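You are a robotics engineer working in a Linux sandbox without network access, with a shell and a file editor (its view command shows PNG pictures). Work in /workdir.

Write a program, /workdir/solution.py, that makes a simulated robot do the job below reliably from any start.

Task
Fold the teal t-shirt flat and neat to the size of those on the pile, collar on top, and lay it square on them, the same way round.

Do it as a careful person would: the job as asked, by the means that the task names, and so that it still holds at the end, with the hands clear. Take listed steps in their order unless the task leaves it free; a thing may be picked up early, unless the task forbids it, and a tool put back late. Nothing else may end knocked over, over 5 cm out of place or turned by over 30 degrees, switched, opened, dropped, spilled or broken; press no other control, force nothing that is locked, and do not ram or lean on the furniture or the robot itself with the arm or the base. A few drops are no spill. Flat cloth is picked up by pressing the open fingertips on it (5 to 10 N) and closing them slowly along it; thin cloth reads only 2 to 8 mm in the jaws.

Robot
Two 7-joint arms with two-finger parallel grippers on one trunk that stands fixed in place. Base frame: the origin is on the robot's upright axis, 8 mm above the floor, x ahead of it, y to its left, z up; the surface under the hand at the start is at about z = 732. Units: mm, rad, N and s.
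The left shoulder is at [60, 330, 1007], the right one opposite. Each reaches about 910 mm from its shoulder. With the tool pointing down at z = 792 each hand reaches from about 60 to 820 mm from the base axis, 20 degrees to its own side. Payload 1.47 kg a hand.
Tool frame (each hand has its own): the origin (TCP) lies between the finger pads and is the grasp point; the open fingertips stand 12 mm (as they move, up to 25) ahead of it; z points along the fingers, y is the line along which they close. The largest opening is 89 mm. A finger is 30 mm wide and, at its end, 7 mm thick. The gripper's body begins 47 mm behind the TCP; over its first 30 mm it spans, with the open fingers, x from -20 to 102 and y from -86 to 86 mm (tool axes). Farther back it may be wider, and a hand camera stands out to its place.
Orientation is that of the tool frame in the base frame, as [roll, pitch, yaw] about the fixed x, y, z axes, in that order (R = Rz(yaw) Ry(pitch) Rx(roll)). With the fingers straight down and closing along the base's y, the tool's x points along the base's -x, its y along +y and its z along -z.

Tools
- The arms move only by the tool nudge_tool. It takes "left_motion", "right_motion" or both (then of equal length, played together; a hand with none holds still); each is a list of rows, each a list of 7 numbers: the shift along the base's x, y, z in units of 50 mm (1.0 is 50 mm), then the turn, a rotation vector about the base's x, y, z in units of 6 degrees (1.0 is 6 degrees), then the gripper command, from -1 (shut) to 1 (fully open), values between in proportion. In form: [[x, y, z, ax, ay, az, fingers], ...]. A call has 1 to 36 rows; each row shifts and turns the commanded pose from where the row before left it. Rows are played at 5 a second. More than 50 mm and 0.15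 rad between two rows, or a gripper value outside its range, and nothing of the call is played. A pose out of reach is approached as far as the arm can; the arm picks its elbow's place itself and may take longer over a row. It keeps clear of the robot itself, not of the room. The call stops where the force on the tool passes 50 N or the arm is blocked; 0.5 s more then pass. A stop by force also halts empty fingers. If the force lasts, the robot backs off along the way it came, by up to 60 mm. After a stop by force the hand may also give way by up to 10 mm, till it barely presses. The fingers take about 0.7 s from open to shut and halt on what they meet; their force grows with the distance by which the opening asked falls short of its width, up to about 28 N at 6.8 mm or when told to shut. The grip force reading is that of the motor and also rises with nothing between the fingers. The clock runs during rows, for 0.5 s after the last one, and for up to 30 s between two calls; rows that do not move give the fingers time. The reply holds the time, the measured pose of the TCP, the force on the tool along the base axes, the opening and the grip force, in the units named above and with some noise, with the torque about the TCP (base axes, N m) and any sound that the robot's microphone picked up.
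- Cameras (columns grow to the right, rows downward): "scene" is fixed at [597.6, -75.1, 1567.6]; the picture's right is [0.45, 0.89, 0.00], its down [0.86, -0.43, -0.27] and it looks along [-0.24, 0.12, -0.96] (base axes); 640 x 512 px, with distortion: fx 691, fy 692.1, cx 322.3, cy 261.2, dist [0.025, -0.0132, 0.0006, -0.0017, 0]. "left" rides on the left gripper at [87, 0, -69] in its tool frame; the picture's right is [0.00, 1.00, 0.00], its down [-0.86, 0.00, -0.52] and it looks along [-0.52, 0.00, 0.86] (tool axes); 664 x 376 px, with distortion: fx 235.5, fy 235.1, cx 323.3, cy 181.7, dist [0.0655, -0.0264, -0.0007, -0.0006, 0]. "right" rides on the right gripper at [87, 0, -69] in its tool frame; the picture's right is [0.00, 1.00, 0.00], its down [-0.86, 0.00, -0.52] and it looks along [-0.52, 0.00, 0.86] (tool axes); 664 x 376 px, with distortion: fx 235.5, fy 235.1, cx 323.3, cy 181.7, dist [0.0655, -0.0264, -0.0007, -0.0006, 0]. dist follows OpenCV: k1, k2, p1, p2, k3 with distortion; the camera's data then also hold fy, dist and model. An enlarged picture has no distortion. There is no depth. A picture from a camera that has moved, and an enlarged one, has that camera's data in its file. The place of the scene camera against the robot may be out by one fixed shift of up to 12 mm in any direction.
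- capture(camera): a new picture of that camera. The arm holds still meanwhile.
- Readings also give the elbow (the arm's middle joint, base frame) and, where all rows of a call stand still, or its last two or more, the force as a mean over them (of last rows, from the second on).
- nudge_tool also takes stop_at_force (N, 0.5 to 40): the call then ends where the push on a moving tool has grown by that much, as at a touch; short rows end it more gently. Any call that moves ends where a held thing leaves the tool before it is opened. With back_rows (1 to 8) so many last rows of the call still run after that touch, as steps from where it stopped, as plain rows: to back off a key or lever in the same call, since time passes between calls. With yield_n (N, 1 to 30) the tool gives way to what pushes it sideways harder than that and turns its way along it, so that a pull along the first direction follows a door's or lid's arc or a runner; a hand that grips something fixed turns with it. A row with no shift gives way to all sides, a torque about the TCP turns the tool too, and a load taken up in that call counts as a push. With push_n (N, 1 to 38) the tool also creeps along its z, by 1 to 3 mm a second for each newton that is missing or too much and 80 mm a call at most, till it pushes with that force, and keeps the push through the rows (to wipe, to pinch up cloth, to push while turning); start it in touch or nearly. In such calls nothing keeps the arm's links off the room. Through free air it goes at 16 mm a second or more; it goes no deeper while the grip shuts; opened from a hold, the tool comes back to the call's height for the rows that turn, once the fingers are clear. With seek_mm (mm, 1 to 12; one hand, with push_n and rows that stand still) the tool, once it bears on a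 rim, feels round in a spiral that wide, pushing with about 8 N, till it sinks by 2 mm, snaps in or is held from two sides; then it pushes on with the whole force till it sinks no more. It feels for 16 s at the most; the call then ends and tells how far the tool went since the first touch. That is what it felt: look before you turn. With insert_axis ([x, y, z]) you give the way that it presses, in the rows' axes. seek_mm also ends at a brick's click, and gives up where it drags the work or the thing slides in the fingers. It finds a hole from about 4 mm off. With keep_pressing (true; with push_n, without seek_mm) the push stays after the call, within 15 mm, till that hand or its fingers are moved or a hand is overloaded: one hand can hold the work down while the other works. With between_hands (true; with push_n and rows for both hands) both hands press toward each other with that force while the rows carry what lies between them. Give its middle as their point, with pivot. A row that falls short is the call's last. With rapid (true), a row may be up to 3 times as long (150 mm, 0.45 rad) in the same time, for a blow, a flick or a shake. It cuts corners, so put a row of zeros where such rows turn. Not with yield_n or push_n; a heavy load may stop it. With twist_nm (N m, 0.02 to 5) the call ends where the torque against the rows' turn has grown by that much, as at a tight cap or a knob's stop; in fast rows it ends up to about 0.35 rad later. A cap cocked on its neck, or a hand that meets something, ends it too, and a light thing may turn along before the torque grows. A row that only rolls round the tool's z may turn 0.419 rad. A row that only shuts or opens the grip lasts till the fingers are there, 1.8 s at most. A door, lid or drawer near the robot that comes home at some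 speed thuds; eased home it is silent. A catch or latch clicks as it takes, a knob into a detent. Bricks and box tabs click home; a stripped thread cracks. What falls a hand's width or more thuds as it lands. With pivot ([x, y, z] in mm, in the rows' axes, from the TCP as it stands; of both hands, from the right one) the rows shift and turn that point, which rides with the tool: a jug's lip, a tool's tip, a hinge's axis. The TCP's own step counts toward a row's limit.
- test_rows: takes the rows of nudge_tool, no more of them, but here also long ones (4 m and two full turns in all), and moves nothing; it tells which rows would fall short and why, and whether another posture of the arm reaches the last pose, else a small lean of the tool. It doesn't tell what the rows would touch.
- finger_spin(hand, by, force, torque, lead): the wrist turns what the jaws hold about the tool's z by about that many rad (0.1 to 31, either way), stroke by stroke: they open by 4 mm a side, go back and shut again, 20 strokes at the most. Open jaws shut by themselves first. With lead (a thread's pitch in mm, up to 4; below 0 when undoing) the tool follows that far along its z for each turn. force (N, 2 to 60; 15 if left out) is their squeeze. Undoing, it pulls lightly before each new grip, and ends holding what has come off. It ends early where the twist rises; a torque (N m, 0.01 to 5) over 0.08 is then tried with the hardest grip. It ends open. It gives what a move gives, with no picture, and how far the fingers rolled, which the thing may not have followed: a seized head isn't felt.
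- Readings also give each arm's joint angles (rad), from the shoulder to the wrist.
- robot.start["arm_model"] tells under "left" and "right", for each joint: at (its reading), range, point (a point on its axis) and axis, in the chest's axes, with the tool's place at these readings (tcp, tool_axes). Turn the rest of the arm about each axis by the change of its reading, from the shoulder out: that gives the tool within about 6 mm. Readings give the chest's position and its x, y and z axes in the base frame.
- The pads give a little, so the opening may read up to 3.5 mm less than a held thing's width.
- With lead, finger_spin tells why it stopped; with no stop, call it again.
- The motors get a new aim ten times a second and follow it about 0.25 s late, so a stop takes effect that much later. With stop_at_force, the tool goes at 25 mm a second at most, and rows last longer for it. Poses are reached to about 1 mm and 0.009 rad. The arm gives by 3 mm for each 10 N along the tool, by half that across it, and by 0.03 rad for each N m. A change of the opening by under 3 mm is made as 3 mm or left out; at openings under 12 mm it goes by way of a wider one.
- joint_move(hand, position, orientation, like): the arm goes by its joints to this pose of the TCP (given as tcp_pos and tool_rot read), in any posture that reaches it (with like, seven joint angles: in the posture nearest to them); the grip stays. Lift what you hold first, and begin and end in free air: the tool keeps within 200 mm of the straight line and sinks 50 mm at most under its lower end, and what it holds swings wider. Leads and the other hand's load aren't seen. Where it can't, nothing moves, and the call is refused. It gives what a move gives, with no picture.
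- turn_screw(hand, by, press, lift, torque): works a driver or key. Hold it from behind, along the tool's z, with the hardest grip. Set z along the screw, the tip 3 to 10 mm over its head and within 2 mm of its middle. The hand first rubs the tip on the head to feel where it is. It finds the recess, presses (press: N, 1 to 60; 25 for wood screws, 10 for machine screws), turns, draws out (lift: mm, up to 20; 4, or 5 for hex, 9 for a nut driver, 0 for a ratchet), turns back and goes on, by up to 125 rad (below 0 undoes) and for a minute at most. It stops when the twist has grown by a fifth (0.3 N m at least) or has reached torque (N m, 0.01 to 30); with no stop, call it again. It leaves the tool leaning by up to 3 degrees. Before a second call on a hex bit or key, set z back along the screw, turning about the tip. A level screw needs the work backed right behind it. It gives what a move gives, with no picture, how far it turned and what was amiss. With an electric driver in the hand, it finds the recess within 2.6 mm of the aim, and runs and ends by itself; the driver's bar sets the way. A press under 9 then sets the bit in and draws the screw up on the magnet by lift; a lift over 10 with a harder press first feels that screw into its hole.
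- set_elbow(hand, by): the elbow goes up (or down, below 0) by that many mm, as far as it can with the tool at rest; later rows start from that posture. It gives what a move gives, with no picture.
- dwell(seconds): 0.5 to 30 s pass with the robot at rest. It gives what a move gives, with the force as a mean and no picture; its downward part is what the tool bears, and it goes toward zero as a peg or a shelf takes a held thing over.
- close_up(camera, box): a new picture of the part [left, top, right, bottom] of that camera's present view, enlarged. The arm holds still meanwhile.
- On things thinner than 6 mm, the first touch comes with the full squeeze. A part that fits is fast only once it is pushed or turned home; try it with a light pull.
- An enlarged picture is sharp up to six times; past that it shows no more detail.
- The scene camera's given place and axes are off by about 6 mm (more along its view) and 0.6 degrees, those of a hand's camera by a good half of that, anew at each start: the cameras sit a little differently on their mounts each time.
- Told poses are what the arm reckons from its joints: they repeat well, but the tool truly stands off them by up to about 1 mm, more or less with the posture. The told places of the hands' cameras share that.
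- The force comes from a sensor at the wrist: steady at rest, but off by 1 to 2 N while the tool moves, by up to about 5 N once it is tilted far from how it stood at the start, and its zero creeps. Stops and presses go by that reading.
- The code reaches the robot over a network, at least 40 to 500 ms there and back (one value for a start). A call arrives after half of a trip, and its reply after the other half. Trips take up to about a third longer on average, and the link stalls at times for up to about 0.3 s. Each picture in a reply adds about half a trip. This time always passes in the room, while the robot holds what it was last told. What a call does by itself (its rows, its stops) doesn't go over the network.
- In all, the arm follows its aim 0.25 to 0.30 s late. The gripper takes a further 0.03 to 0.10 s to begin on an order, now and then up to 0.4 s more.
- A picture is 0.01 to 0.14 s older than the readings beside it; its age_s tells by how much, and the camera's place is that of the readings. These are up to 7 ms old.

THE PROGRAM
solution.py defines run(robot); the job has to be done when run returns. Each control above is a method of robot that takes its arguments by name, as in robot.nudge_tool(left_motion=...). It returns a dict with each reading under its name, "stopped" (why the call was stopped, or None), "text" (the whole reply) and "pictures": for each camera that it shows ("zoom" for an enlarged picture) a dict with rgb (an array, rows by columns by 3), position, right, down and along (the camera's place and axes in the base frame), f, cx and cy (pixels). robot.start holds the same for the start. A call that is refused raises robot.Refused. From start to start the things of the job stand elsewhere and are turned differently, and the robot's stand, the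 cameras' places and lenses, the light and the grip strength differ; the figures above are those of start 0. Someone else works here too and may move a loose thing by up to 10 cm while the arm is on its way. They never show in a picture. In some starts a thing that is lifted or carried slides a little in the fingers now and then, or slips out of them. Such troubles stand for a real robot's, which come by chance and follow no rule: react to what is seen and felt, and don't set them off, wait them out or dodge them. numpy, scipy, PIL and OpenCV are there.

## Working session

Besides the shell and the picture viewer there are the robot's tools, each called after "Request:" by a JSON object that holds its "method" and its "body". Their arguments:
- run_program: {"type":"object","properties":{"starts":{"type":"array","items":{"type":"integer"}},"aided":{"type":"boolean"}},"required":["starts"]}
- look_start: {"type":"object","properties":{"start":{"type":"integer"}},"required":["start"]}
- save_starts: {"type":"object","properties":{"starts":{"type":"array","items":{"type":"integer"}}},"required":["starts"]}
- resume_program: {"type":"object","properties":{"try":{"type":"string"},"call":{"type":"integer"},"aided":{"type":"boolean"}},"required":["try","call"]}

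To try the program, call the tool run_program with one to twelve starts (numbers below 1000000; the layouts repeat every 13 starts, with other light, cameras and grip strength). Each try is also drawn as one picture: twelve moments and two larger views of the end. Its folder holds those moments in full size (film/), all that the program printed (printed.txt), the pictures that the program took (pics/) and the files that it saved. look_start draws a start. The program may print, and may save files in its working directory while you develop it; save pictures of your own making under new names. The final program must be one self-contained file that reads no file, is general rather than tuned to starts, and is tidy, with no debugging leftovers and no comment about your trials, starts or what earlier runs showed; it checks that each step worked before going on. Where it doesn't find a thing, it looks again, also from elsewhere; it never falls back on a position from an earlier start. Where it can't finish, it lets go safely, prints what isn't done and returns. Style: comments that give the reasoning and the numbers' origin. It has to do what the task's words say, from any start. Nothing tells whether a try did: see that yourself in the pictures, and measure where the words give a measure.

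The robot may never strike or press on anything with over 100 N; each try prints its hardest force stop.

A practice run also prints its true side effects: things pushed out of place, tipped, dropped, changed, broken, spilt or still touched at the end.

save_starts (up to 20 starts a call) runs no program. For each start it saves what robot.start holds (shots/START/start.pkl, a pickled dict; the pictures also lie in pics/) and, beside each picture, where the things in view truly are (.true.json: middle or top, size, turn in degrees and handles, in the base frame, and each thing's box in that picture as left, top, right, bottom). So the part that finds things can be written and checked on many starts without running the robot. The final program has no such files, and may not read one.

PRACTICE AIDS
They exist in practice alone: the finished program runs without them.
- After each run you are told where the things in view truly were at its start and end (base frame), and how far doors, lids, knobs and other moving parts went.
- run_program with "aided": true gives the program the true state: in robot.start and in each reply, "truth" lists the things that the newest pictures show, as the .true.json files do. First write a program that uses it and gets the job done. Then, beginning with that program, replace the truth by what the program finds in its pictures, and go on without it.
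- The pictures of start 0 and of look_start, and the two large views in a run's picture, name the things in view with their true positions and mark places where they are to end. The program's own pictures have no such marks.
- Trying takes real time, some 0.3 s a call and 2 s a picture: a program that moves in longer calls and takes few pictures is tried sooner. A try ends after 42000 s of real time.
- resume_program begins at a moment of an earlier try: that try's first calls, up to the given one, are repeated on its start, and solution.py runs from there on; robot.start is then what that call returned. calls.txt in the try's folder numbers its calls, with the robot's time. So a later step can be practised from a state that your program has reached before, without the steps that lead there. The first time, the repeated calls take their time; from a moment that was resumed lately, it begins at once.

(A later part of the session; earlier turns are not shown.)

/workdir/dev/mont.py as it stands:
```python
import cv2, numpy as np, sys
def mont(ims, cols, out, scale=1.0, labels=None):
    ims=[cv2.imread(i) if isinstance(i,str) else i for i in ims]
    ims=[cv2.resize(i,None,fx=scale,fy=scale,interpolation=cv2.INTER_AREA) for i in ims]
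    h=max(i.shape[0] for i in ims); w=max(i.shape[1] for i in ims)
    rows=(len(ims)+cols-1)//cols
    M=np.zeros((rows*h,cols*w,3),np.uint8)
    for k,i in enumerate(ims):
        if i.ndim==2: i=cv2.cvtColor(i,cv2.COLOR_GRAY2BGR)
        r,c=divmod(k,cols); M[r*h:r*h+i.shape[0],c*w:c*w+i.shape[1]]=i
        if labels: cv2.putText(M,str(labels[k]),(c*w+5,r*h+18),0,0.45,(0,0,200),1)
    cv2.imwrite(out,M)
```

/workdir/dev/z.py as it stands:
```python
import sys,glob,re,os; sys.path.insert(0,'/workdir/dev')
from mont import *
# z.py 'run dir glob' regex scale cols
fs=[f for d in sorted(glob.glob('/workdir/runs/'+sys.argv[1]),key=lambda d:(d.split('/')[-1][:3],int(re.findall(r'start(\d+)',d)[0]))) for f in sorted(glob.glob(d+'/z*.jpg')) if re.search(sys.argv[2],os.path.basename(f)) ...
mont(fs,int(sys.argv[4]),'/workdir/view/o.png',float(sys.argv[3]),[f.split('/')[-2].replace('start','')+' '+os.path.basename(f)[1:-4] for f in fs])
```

View /workdir/view/a.png

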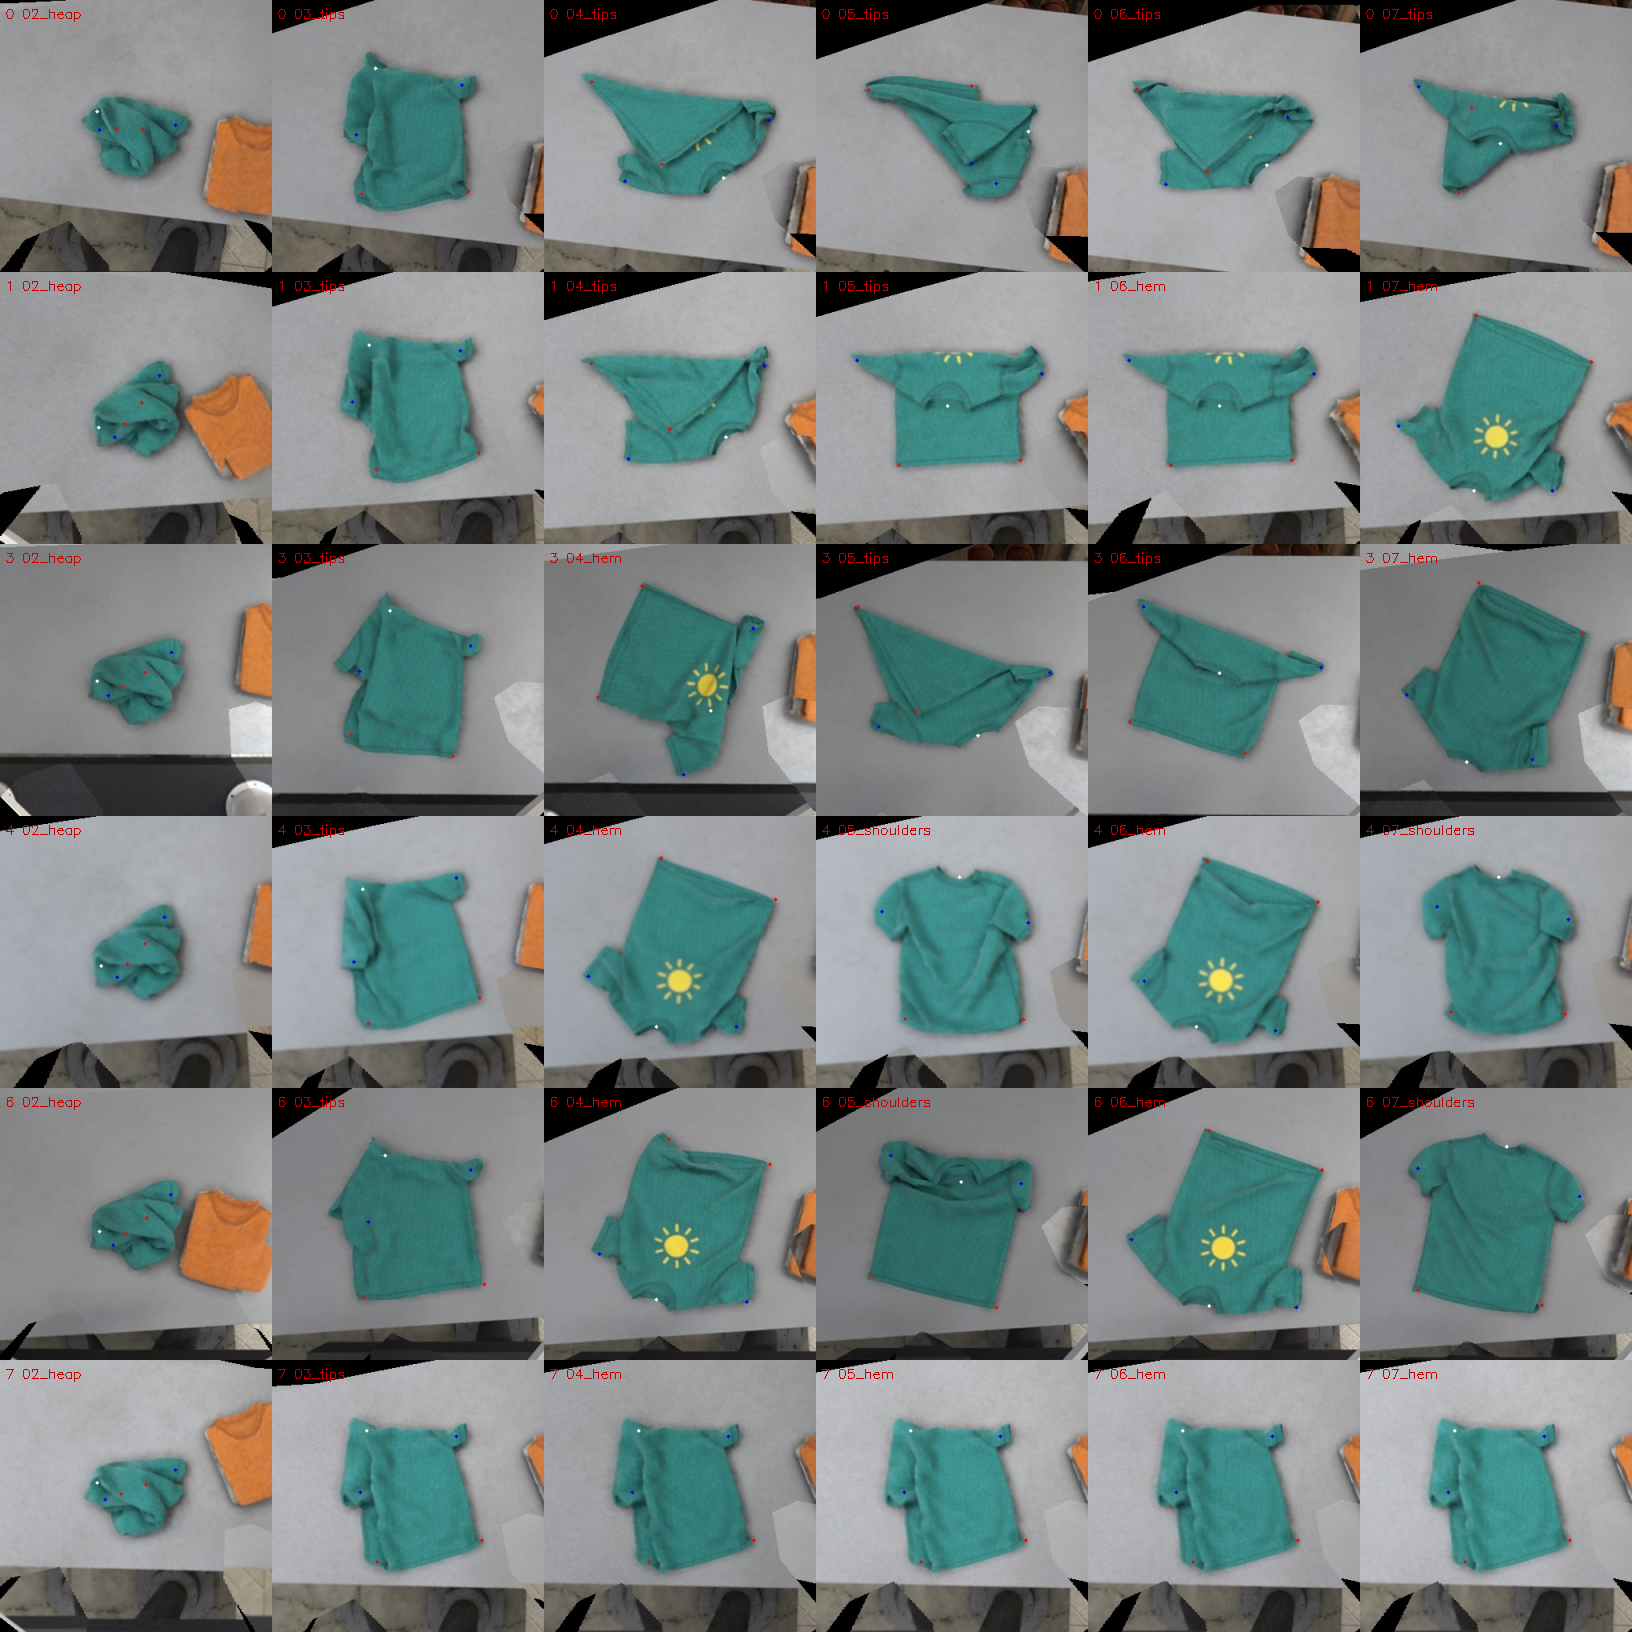

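View /workdir/view/b.png

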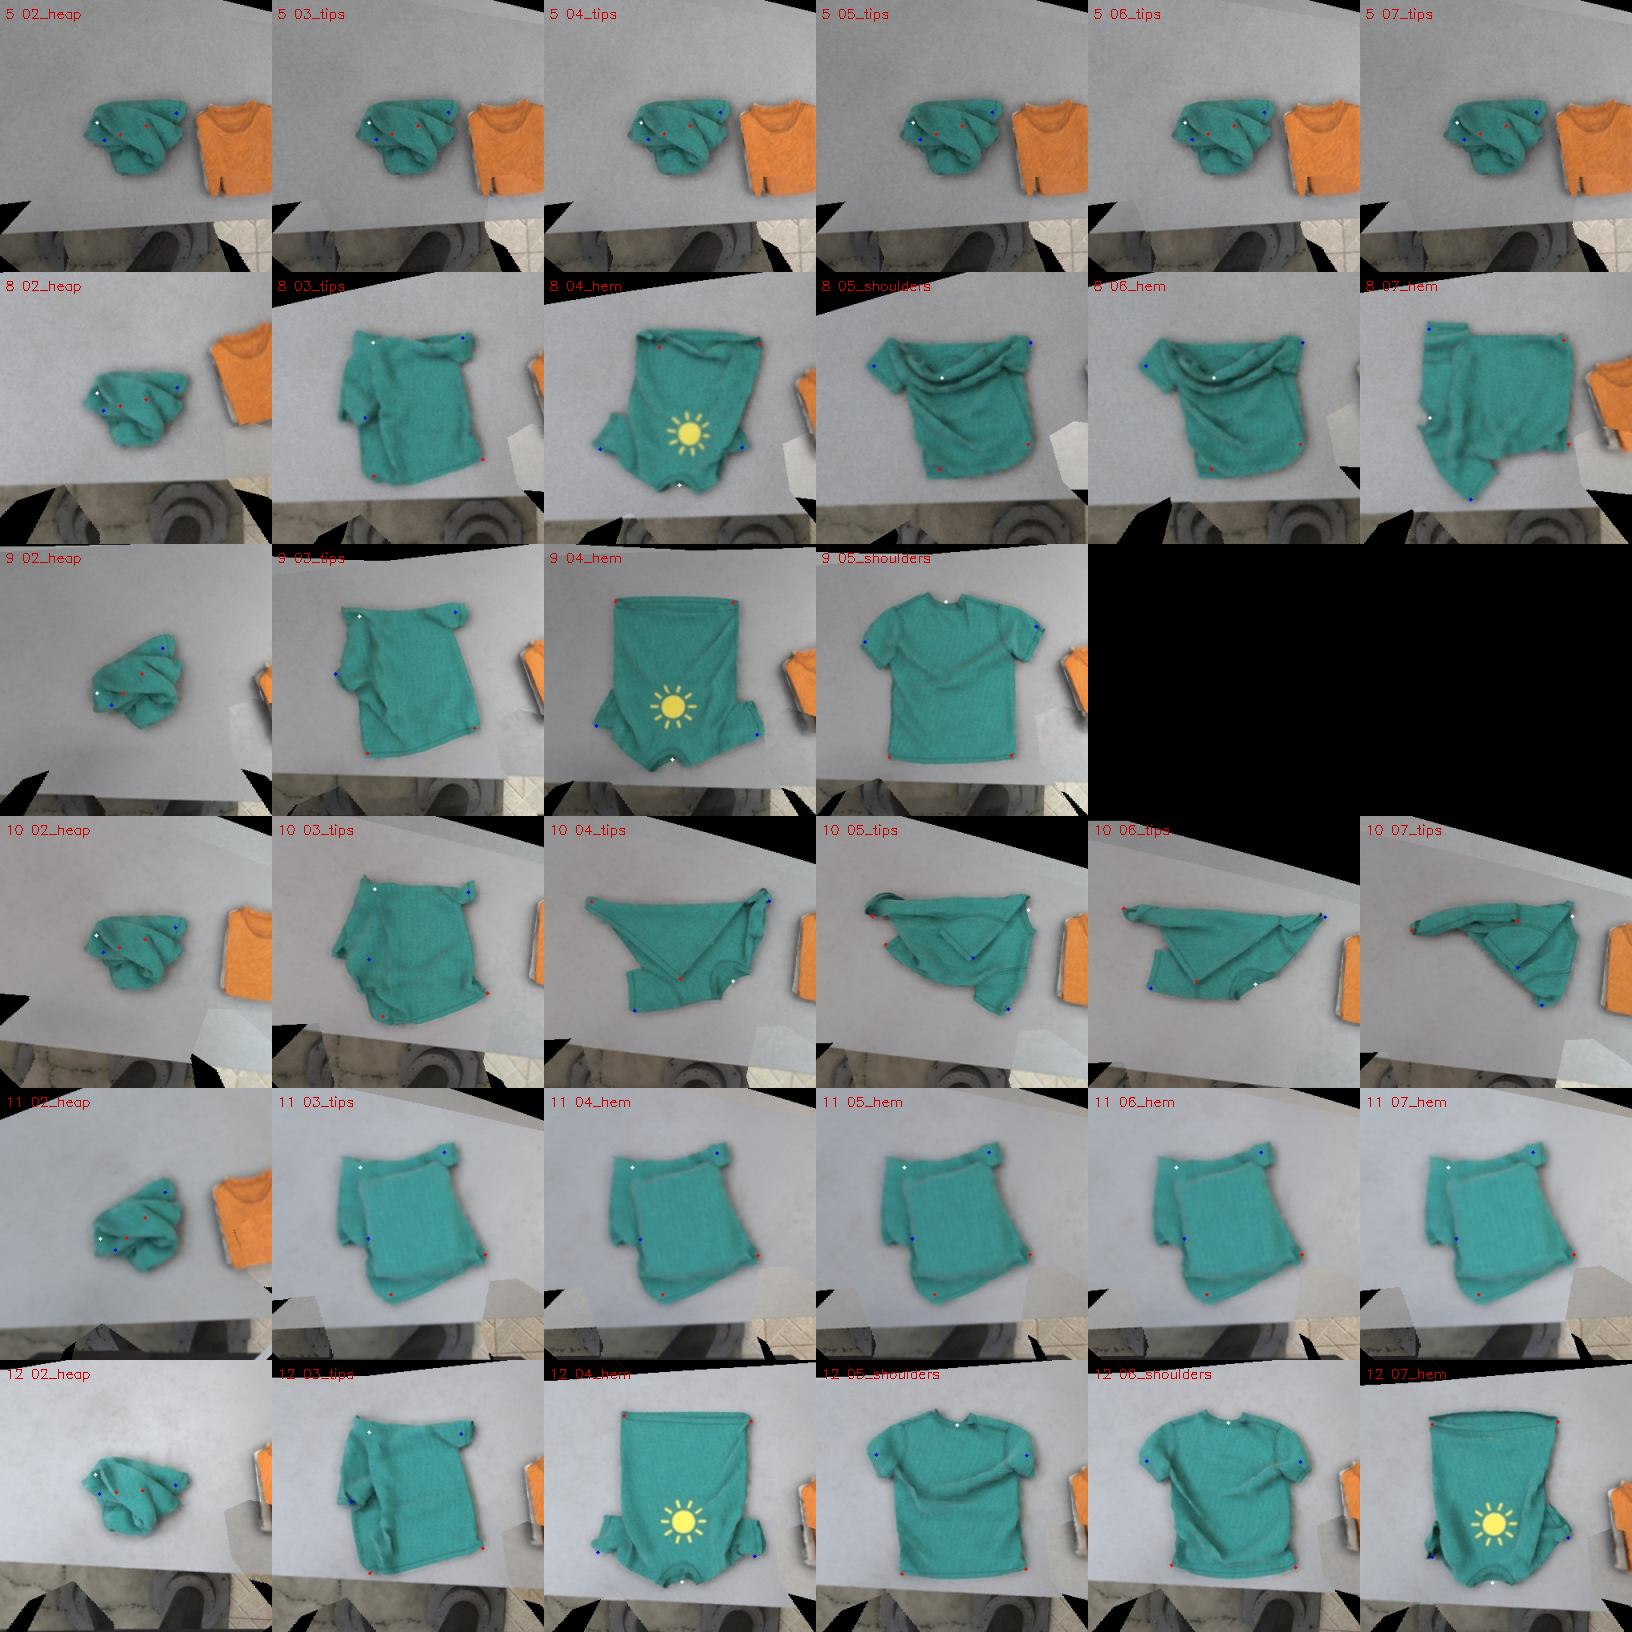

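```bash
cd /workdir; python3 dev/z.py '015_start[69]' 'z0[5-9]_(sh|si|mid|ha|pa)|z1' 0.6 5; for s in 6 9; do echo == $s; grep -E "\] (side|widths|half|packet|track|placed|pile|felt)" runs/015_start$s/log.txt | cut -c1-170; done; grep -E "\] (pile|felt|heap|test)" runs/015_start{11,7,1,8}/log.txt | cut -c1-330
```

```text
== 6
[   16  14.0 c7] felt 732.85 736.44
[   20  17.0 c10] pile [475, -210] -15.65 8.41 [179, 216] {'name': 'folded orange t-shirt', 'centre': [471.0, -217.0, 767.0], 'size': [189.0, 229.0, 21.0], 'yaw': -106.0,
[   24  18.1 c12] pile [475, -210] -15.03 7.7 [179, 218] {'name': 'folded orange t-shirt', 'centre': [471.0, -217.0, 767.0], 'size': [189.0, 229.0, 21.0], 'yaw': -106.0, 
[   27  19.2 c14] pile [474, -212] -14.74 8.0 [179, 217] {'name': 'folded orange t-shirt', 'centre': [471.0, -217.0, 767.0], 'size': [189.0, 229.0, 21.0], 'yaw': -106.0, 
[   29  20.1 c16] pile [475, -212] -15.04 7.75 [179, 217] {'name': 'folded orange t-shirt', 'centre': [471.0, -217.0, 767.0], 'size': [189.0, 229.0, 21.0], 'yaw': -106.0,
[   39  26.6 c18] felt 781.44 773.94
[ 2318 150.7 c79] side [array([149.,  35.]), array([212., 283.])]
[ 2455 169.5 c89] widths [[87, 87, 92, 92, 94], [162, 150, 150, 223, 176]]
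[ 2455 169.5 c89] side [array([-153.,   35.]), array([-220.,  288.])]
[ 2637 181.9 c96] widths [[89, 87, 93, 94, 96], [84, 97, 106, 103, 97]]
[ 2637 181.9 c96] half -3.12 [array([ 75., 407.]), array([-77., 415.])]
[ 2770 197.3 c107] pile [475, -212] -15.03 6.33 [182, 220] {'name': 'folded orange t-shirt', 'centre': [471.0, -217.0, 767.0], 'size': [189.0, 229.0, 21.0], 'yaw': -106.0
[ 2772 199.2 c109] pile [475, -211] -15.19 6.38 [182, 220] {'name': 'folded orange t-shirt', 'centre': [471.0, -217.0, 767.0], 'size': [189.0, 229.0, 21.0], 'yaw': -106.0
[ 2774 200.1 c111] pile [474, -211] -14.8 6.4 [182, 221] {'name': 'folded orange t-shirt', 'centre': [471.0, -217.0, 767.0], 'size': [189.0, 229.0, 21.0], 'yaw': -106.0, 
[ 2775 201.0 c113] pile [474, -212] -14.96 6.27 [182, 222] {'name': 'folded orange t-shirt', 'centre': [471.0, -217.0, 767.0], 'size': [189.0, 229.0, 21.0], 'yaw': -106.0
[ 2778 203.6 c116] packet 5.83 [np.float64(116.36662494486347), np.float64(101.13441559418843)] 226.1 [-12, 186]
[ 2778 203.6 c116] track 4.65 (290, 220, 120) -184.91
[ 3055 232.8 c128] placed [-101, -119] [94, 103]
== 9
[   17  13.1 c7] felt 709.25 735.11
[   23  16.4 c10] pile [540, -379] 19.55 7.1 [181, 217] {'name': 'folded orange t-shirt', 'centre': [541.0, -379.0, 766.0], 'size': [189.0, 229.0, 21.0], 'yaw': -70.0, 't
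[   25  17.8 c12] pile [540, -381] 21.03 7.02 [181, 221] {'name': 'folded orange t-shirt', 'centre': [541.0, -379.0, 766.0], 'size': [189.0, 229.0, 21.0], 'yaw': -70.0, '
[   28  19.0 c14] pile [539, -379] 19.66 7.17 [182, 218] {'name': 'folded orange t-shirt', 'centre': [541.0, -379.0, 766.0], 'size': [189.0, 229.0, 21.0], 'yaw': -70.0, '
[   31  20.2 c16] pile [539, -380] 19.96 7.08 [181, 218] {'name': 'folded orange t-shirt', 'centre': [541.0, -379.0, 766.0], 'size': [189.0, 229.0, 21.0], 'yaw': -70.0, '
[   36  26.9 c18] felt 780.11 773.97
[ 1594  95.5 c53] side [array([158.,  35.]), array([224., 325.])]
[ 1750 107.6 c60] widths [[90, 93, 100, 103, 107], [160, 151, 148, 223, 163]]
[ 1750 107.6 c60] side [array([-159.,   35.]), array([-217.,  277.])]
[ 1911 127.7 c70] widths [[92, 95, 104, 109, 109], [90, 93, 100, 97, 99]]
[ 1911 127.7 c70] half -1.16 [array([ 87., 398.]), array([-77., 413.])]
[ 2162 145.5 c81] pile [539, -381] 20.56 5.56 [184, 222] {'name': 'folded orange t-shirt', 'centre': [541.0, -379.0, 766.0], 'size': [189.0, 229.0, 21.0], 'yaw': -70.0, '
[ 2164 146.9 c83] pile [539, -381] 20.1 5.83 [183, 222] {'name': 'folded orange t-shirt', 'centre': [541.0, -379.0, 766.0], 'size': [189.0, 229.0, 21.0], 'yaw': -70.0, 't
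[ 2165 148.2 c85] pile [539, -381] 20.94 5.69 [184, 222] {'name': 'folded orange t-shirt', 'centre': [541.0, -379.0, 766.0], 'size': [189.0, 229.0, 21.0], 'yaw': -70.0, '
[ 2167 149.4 c87] pile [539, -381] 19.91 5.94 [184, 221] {'name': 'folded orange t-shirt', 'centre': [541.0, -379.0, 766.0], 'size': [189.0, 229.0, 21.0], 'yaw': -70.0, '
[ 2171 152.5 c90] packet 9.05 [np.float64(107.0230951645451), np.float64(113.10952724902475)] 211.13 [6, 200]
[ 2171 152.5 c90] track 4.78 (290, 220, 60) -159.37
[ 2657 175.7 c99] placed [-112, -105] [108, 101]
runs/015_start11/log.txt:[   13   8.8 c5] heap [515, 147, 739] 1.15
runs/015_start11/log.txt:[   19  15.2 c7] felt 724.02 743.39
runs/015_start11/log.txt:[   24  18.5 c10] pile [534, -138] 12.04 8.87 [178, 214] {'name': 'folded orange t-shirt', 'centre': [533.0, -142.0, 775.0], 'size': [189.0, 229.0, 21.0], 'yaw': -79.0, 'tilt': 0, 'foot_top_z': [764.0, 785.0]}
runs/015_start11/log.txt:[   28  20.3 c12] pile [535, -139] 11.52 8.5 [179, 215] {'name': 'folded orange t-shirt', 'centre': [533.0, -142.0, 775.0], 'size': [189.0, 229.0, 21.0], 'yaw': -79.0, 'tilt': 0, 'foot_top_z': [764.0, 785.0]}
runs/015_start11/log.txt:[   30  22.1 c14] pile [534, -139] 11.7 8.59 [178, 215] {'name': 'folded orange t-shirt', 'centre': [533.0, -142.0, 775.0], 'size': [189.0, 229.0, 21.0], 'yaw': -79.0, 'tilt': 0, 'foot_top_z': [764.0, 785.0]}
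runs/015_start11/log.txt:[   32  23.8 c16] pile [535, -139] 11.38 8.53 [179, 216] {'name': 'folded orange t-shirt', 'centre': [533.0, -142.0, 775.0], 'size': [189.0, 229.0, 21.0], 'yaw': -79.0, 'tilt': 0, 'foot_top_z': [764.0, 785.0]}
runs/015_start11/log.txt:[   39  31.2 c18] felt 788.39 780.53
runs/015_start7/log.txt:[   10   8.2 c5] heap [516, -62, 749] 0.93
runs/015_start7/log.txt:[   16  14.8 c7] felt 733.6 745.88
runs/015_start7/log.txt:[   21  18.2 c10] pile [612, -342] 23.13 8.13 [179, 217] {'name': 'folded orange t-shirt', 'centre': [613.0, -346.0, 777.0], 'size': [189.0, 229.0, 21.0], 'yaw': -68.0, 'tilt': 0, 'foot_top_z': [766.0, 787.0]}
runs/015_start7/log.txt:[   26  20.1 c12] pile [612, -342] 23.51 7.68 [178, 218] {'name': 'folded orange t-shirt', 'centre': [613.0, -346.0, 777.0], 'size': [189.0, 229.0, 21.0], 'yaw': -68.0, 'tilt': 0, 'foot_top_z': [766.0, 787.0]}
runs/015_start7/log.txt:[   30  22.4 c14] pile [613, -342] 23.12 7.81 [179, 217] {'name': 'folded orange t-shirt', 'centre': [613.0, -346.0, 777.0], 'size': [189.0, 229.0, 21.0], 'yaw': -68.0, 'tilt': 0, 'foot_top_z': [766.0, 787.0]}
runs/015_start7/log.txt:[   33  24.0 c16] pile [612, -342] 22.92 7.72 [180, 218] {'name': 'folded orange t-shirt', 'centre': [613.0, -346.0, 777.0], 'size': [189.0, 229.0, 21.0], 'yaw': -68.0, 'tilt': 0, 'foot_top_z': [766.0, 787.0]}
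runs/015_start7/log.txt:[   41  31.2 c18] felt 790.88 786.89
runs/015_start1/log.txt:[   11   7.8 c5] heap [581, -69, 742] 2.59
runs/015_start1/log.txt:[   18  13.4 c7] felt 726.88 740.73
runs/015_start1/log.txt:[   23  16.4 c10] pile [546, -301] 31.1 7.7 [181, 218] {'name': 'folded orange t-shirt', 'centre': [546.0, -301.0, 772.0], 'size': [189.0, 229.0, 21.0], 'yaw': -60.0, 'tilt': 0, 'foot_top_z': [761.0, 782.0]}
runs/015_start1/log.txt:[   26  17.6 c12] pile [546, -299] 30.79 7.05 [182, 219] {'name': 'folded orange t-shirt', 'centre': [546.0, -301.0, 772.0], 'size': [189.0, 229.0, 21.0], 'yaw': -60.0, 'tilt': 0, 'foot_top_z': [761.0, 782.0]}
runs/015_start1/log.txt:[   28  18.6 c14] pile [545, -300] 30.05 7.59 [181, 218] {'name': 'folded orange t-shirt', 'centre': [546.0, -301.0, 772.0], 'size': [189.0, 229.0, 21.0], 'yaw': -60.0, 'tilt': 0, 'foot_top_z': [761.0, 782.0]}
runs/015_start1/log.txt:[   30  19.6 c16] pile [546, -301] 31.25 7.18 [182, 219] {'name': 'folded orange t-shirt', 'centre': [546.0, -301.0, 772.0], 'size': [189.0, 229.0, 21.0], 'yaw': -60.0, 'tilt': 0, 'foot_top_z': [761.0, 782.0]}
runs/015_start1/log.txt:[   35  25.9 c18] felt 785.73 781.3
runs/015_start8/log.txt:[   12   8.5 c5] heap [643, 26, 729] 3.28
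runs/015_start8/log.txt:[   17  14.8 c7] felt 713.56 734.04
runs/015_start8/log.txt:[   22  18.2 c10] pile [717, -266] 19.03 6.74 [182, 219] {'name': 'folded orange t-shirt', 'centre': [712.0, -269.0, 765.0], 'size': [189.0, 229.0, 21.0], 'yaw': -72.0, 'tilt': 0, 'foot_top_z': [754.0, 775.0]}
runs/015_start8/log.txt:[   25  20.1 c12] pile [718, -266] 18.79 6.56 [183, 220] {'name': 'folded orange t-shirt', 'centre': [712.0, -269.0, 765.0], 'size': [189.0, 229.0, 21.0], 'yaw': -72.0, 'tilt': 0, 'foot_top_z': [754.0, 775.0]}
runs/015_start8/log.txt:[   27  22.5 c14] pile [717, -266] 18.42 6.67 [182, 220] {'name': 'folded orange t-shirt', 'centre': [712.0, -269.0, 765.0], 'size': [189.0, 229.0, 21.0], 'yaw': -72.0, 'tilt': 0, 'foot_top_z': [754.0, 775.0]}
runs/015_start8/log.txt:[   30  24.1 c16] pile [717, -266] 18.44 6.67 [182, 219] {'name': 'folded orange t-shirt', 'centre': [712.0, -269.0, 765.0], 'size': [189.0, 229.0, 21.0], 'yaw': -72.0, 'tilt': 0, 'foot_top_z': [754.0, 775.0]}
runs/015_start8/log.txt:[   36  32.1 c18] felt 779.04 774.14
runs/015_start8/log.txt:[ 1641 106.4 c54] test right hand would fall short: row 6 (row 6: the arm is stretched; short by 6.0 mm and 0.0 rad; no clear posture reaches the last pose from here)
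```

View /workdir/view/o.png

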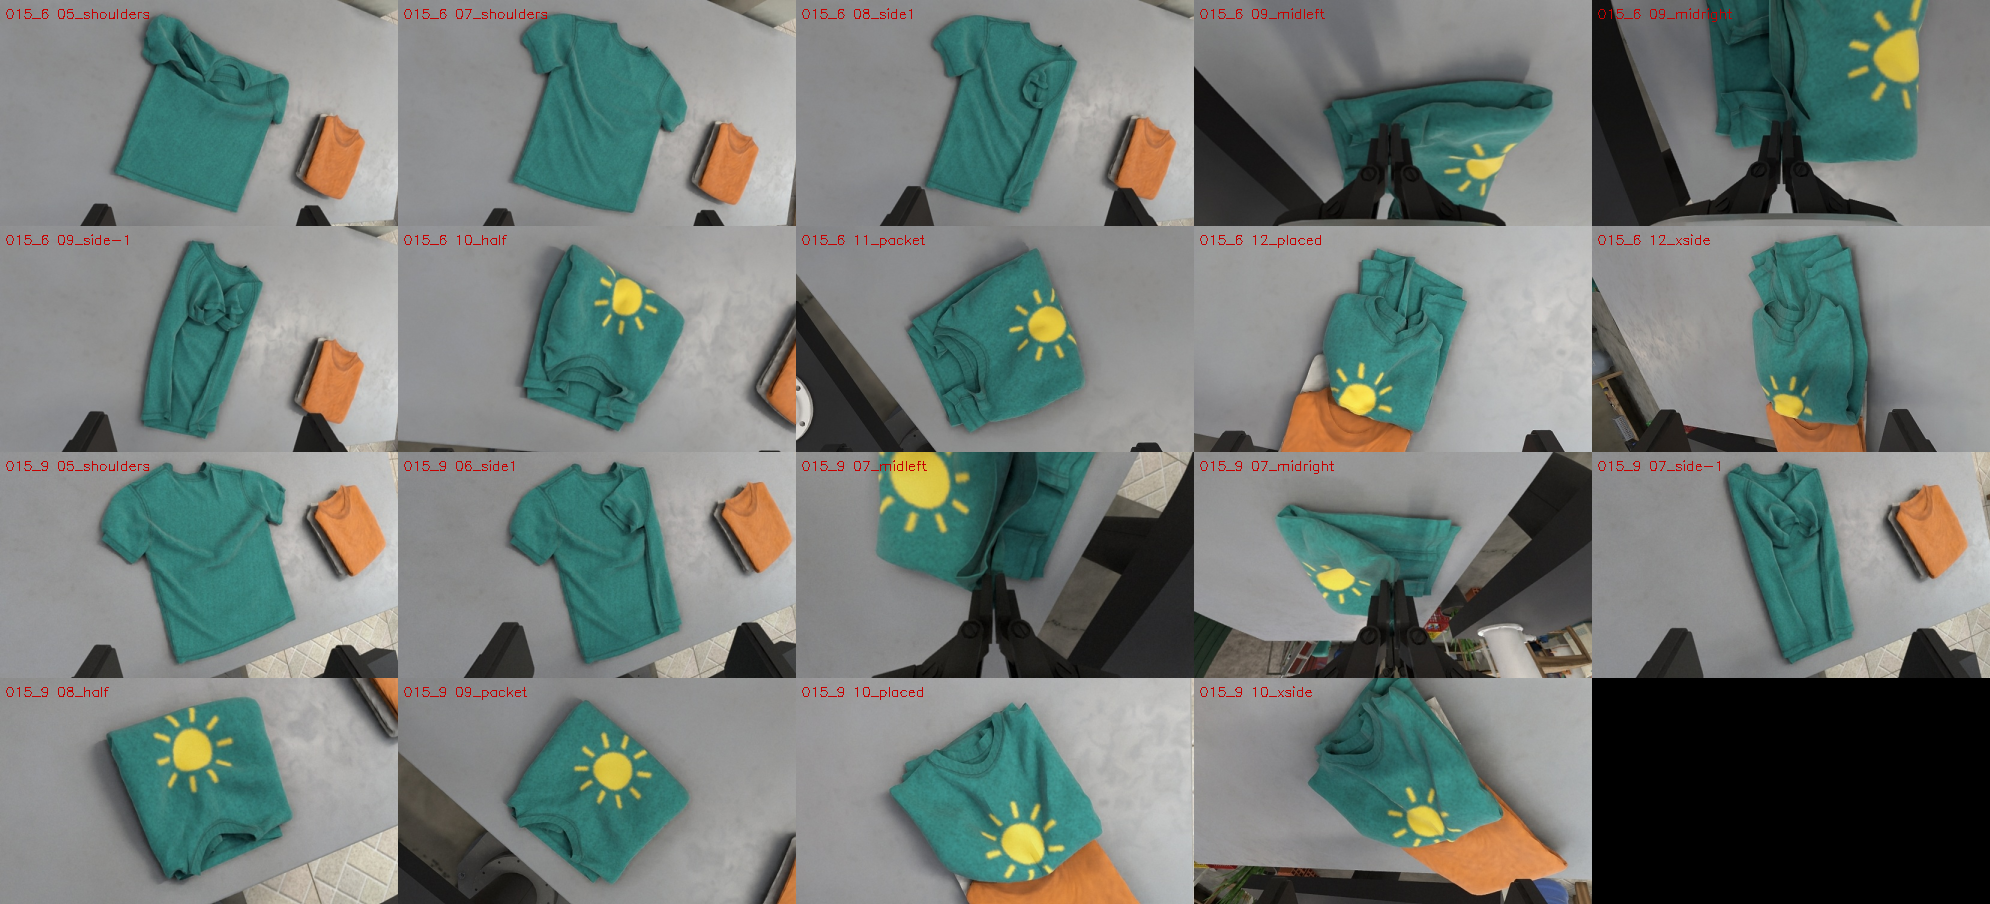

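```bash
cd /workdir; ls runs | tail -22; ls runs/012*/ runs/012*/film runs/013*/; cat runs/015_start9/calls.txt | sed -n '60,100p' | cut -c1-100
```

```text
006_start8
006_start9
007_start5
008_start5
009_start5
010_start5
011_start5
012_start5
013_start5
014_start5
015_start0
015_start1
015_start10
015_start11
015_start12
015_start3
015_start4
015_start5
015_start6
015_start7
015_start8
015_start9
runs/012_start5/:
calls.txt
film
film.png
log.txt
pics
printed.txt
s01.pkl
s04.pkl
solution.py
v01_half.jpg
v04_placed.jpg
z01_half.jpg
z02_drag1.jpg
z03_drag2.jpg
z04_placed.jpg
z05_side.jpg

runs/012_start5/film:
00_187s.png
01_187s.png
02_187s.png
03_201s.png
04_201s.png
05_201s.png
06_201s.png
07_201s.png
08_201s.png
09_211s.png
10_211s.png
11_211s.png

runs/013_start5/:
calls.txt
film
film.png
log.txt
pics
printed.txt
s01.pkl
s04.pkl
solution.py
v01_half.jpg
v04_placed.jpg
z01_half.jpg
z02_drag1.jpg
z03_drag2.jpg
z04_placed.jpg
z05_side.jpg
60 108.3 s close_up
61 108.7 s test_rows
62 112.6 s nudge_tool
63 115.4 s nudge_tool
64 120.3 s nudge_tool
65 122.6 s joint_move
66 126.6 s joint_move
67 127.7 s nudge_tool
68 127.8 s capture
69 128.1 s capture
70 128.4 s close_up
71 128.8 s test_rows
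72 133.1 s nudge_tool
73 137.4 s nudge_tool
74 137.6 s capture
75 137.8 s capture
76 142.4 s nudge_tool
77 142.6 s capture
78 142.8 s capture
79 143.1 s close_up
80 145.5 s nudge_tool
81 145.7 s capture
82 146.9 s nudge_tool
83 147.1 s capture
84 148.2 s nudge_tool
85 148.4 s capture
86 149.4 s nudge_tool
87 149.6 s capture
88 152.5 s nudge_tool
89 152.6 s capture
90 152.9 s close_up
91 153.3 s test_rows
92 156.1 s nudge_tool
93 158.1 s nudge_tool
94 160.0 s nudge_tool
95 168.0 s nudge_tool
96 172.1 s nudge_tool
97 175.7 s nudge_tool
98 175.8 s capture
99 176.1 s close_up
100 179.3 s nudge_tool
```

```bash
cd /workdir; python3 - <<'E'
import sys,glob; sys.path.insert(0,'dev')
from mont import *
fs=sorted(glob.glob('runs/012*/z*.jpg'))+sorted(glob.glob('runs/013*/z*.jpg'))
mont(fs,4,'view/o.png',0.6,[f.split('/')[1][:3]+f.split('/')[-1] for f in fs])
E
```

```text
(no output)
```

View /workdir/view/o.png

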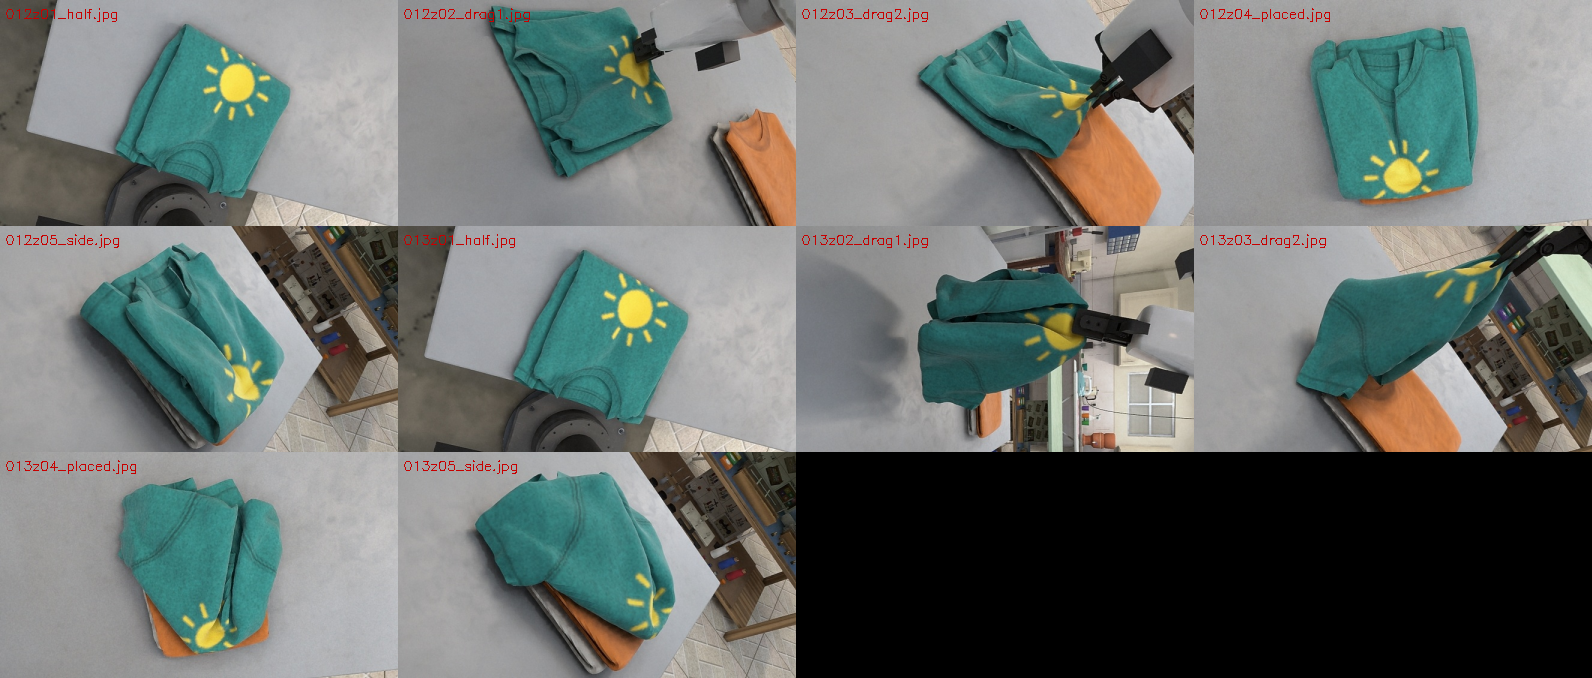

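```bash
cd /workdir; python3 - <<'E'
import sys,glob; sys.path.insert(0,'dev')
from mont import *
fs=['runs/015_start9/z05_shoulders.jpg','runs/015_start9/z06_side1.jpg','runs/015_start9/z07_side-1.jpg']+sorted(glob.glob('runs/015_start1/film/*'))[-1:]+sorted(glob.glob('runs/015_start3/film/*'))[-1:]+sorted(glob.glob('runs/009_start5/z*'))[:1]
print(fs)
mont(fs,3,'view/o.png',0.95,[f.split('/')[1][:3]+f.split('/')[-1] for f in fs])
E
```

```text
['runs/015_start9/z05_shoulders.jpg', 'runs/015_start9/z06_side1.jpg', 'runs/015_start9/z07_side-1.jpg', 'runs/015_start1/film/11_156s.png', 'runs/015_start3/film/11_172s.png', 'runs/009_start5/z01_half.jpg']
```

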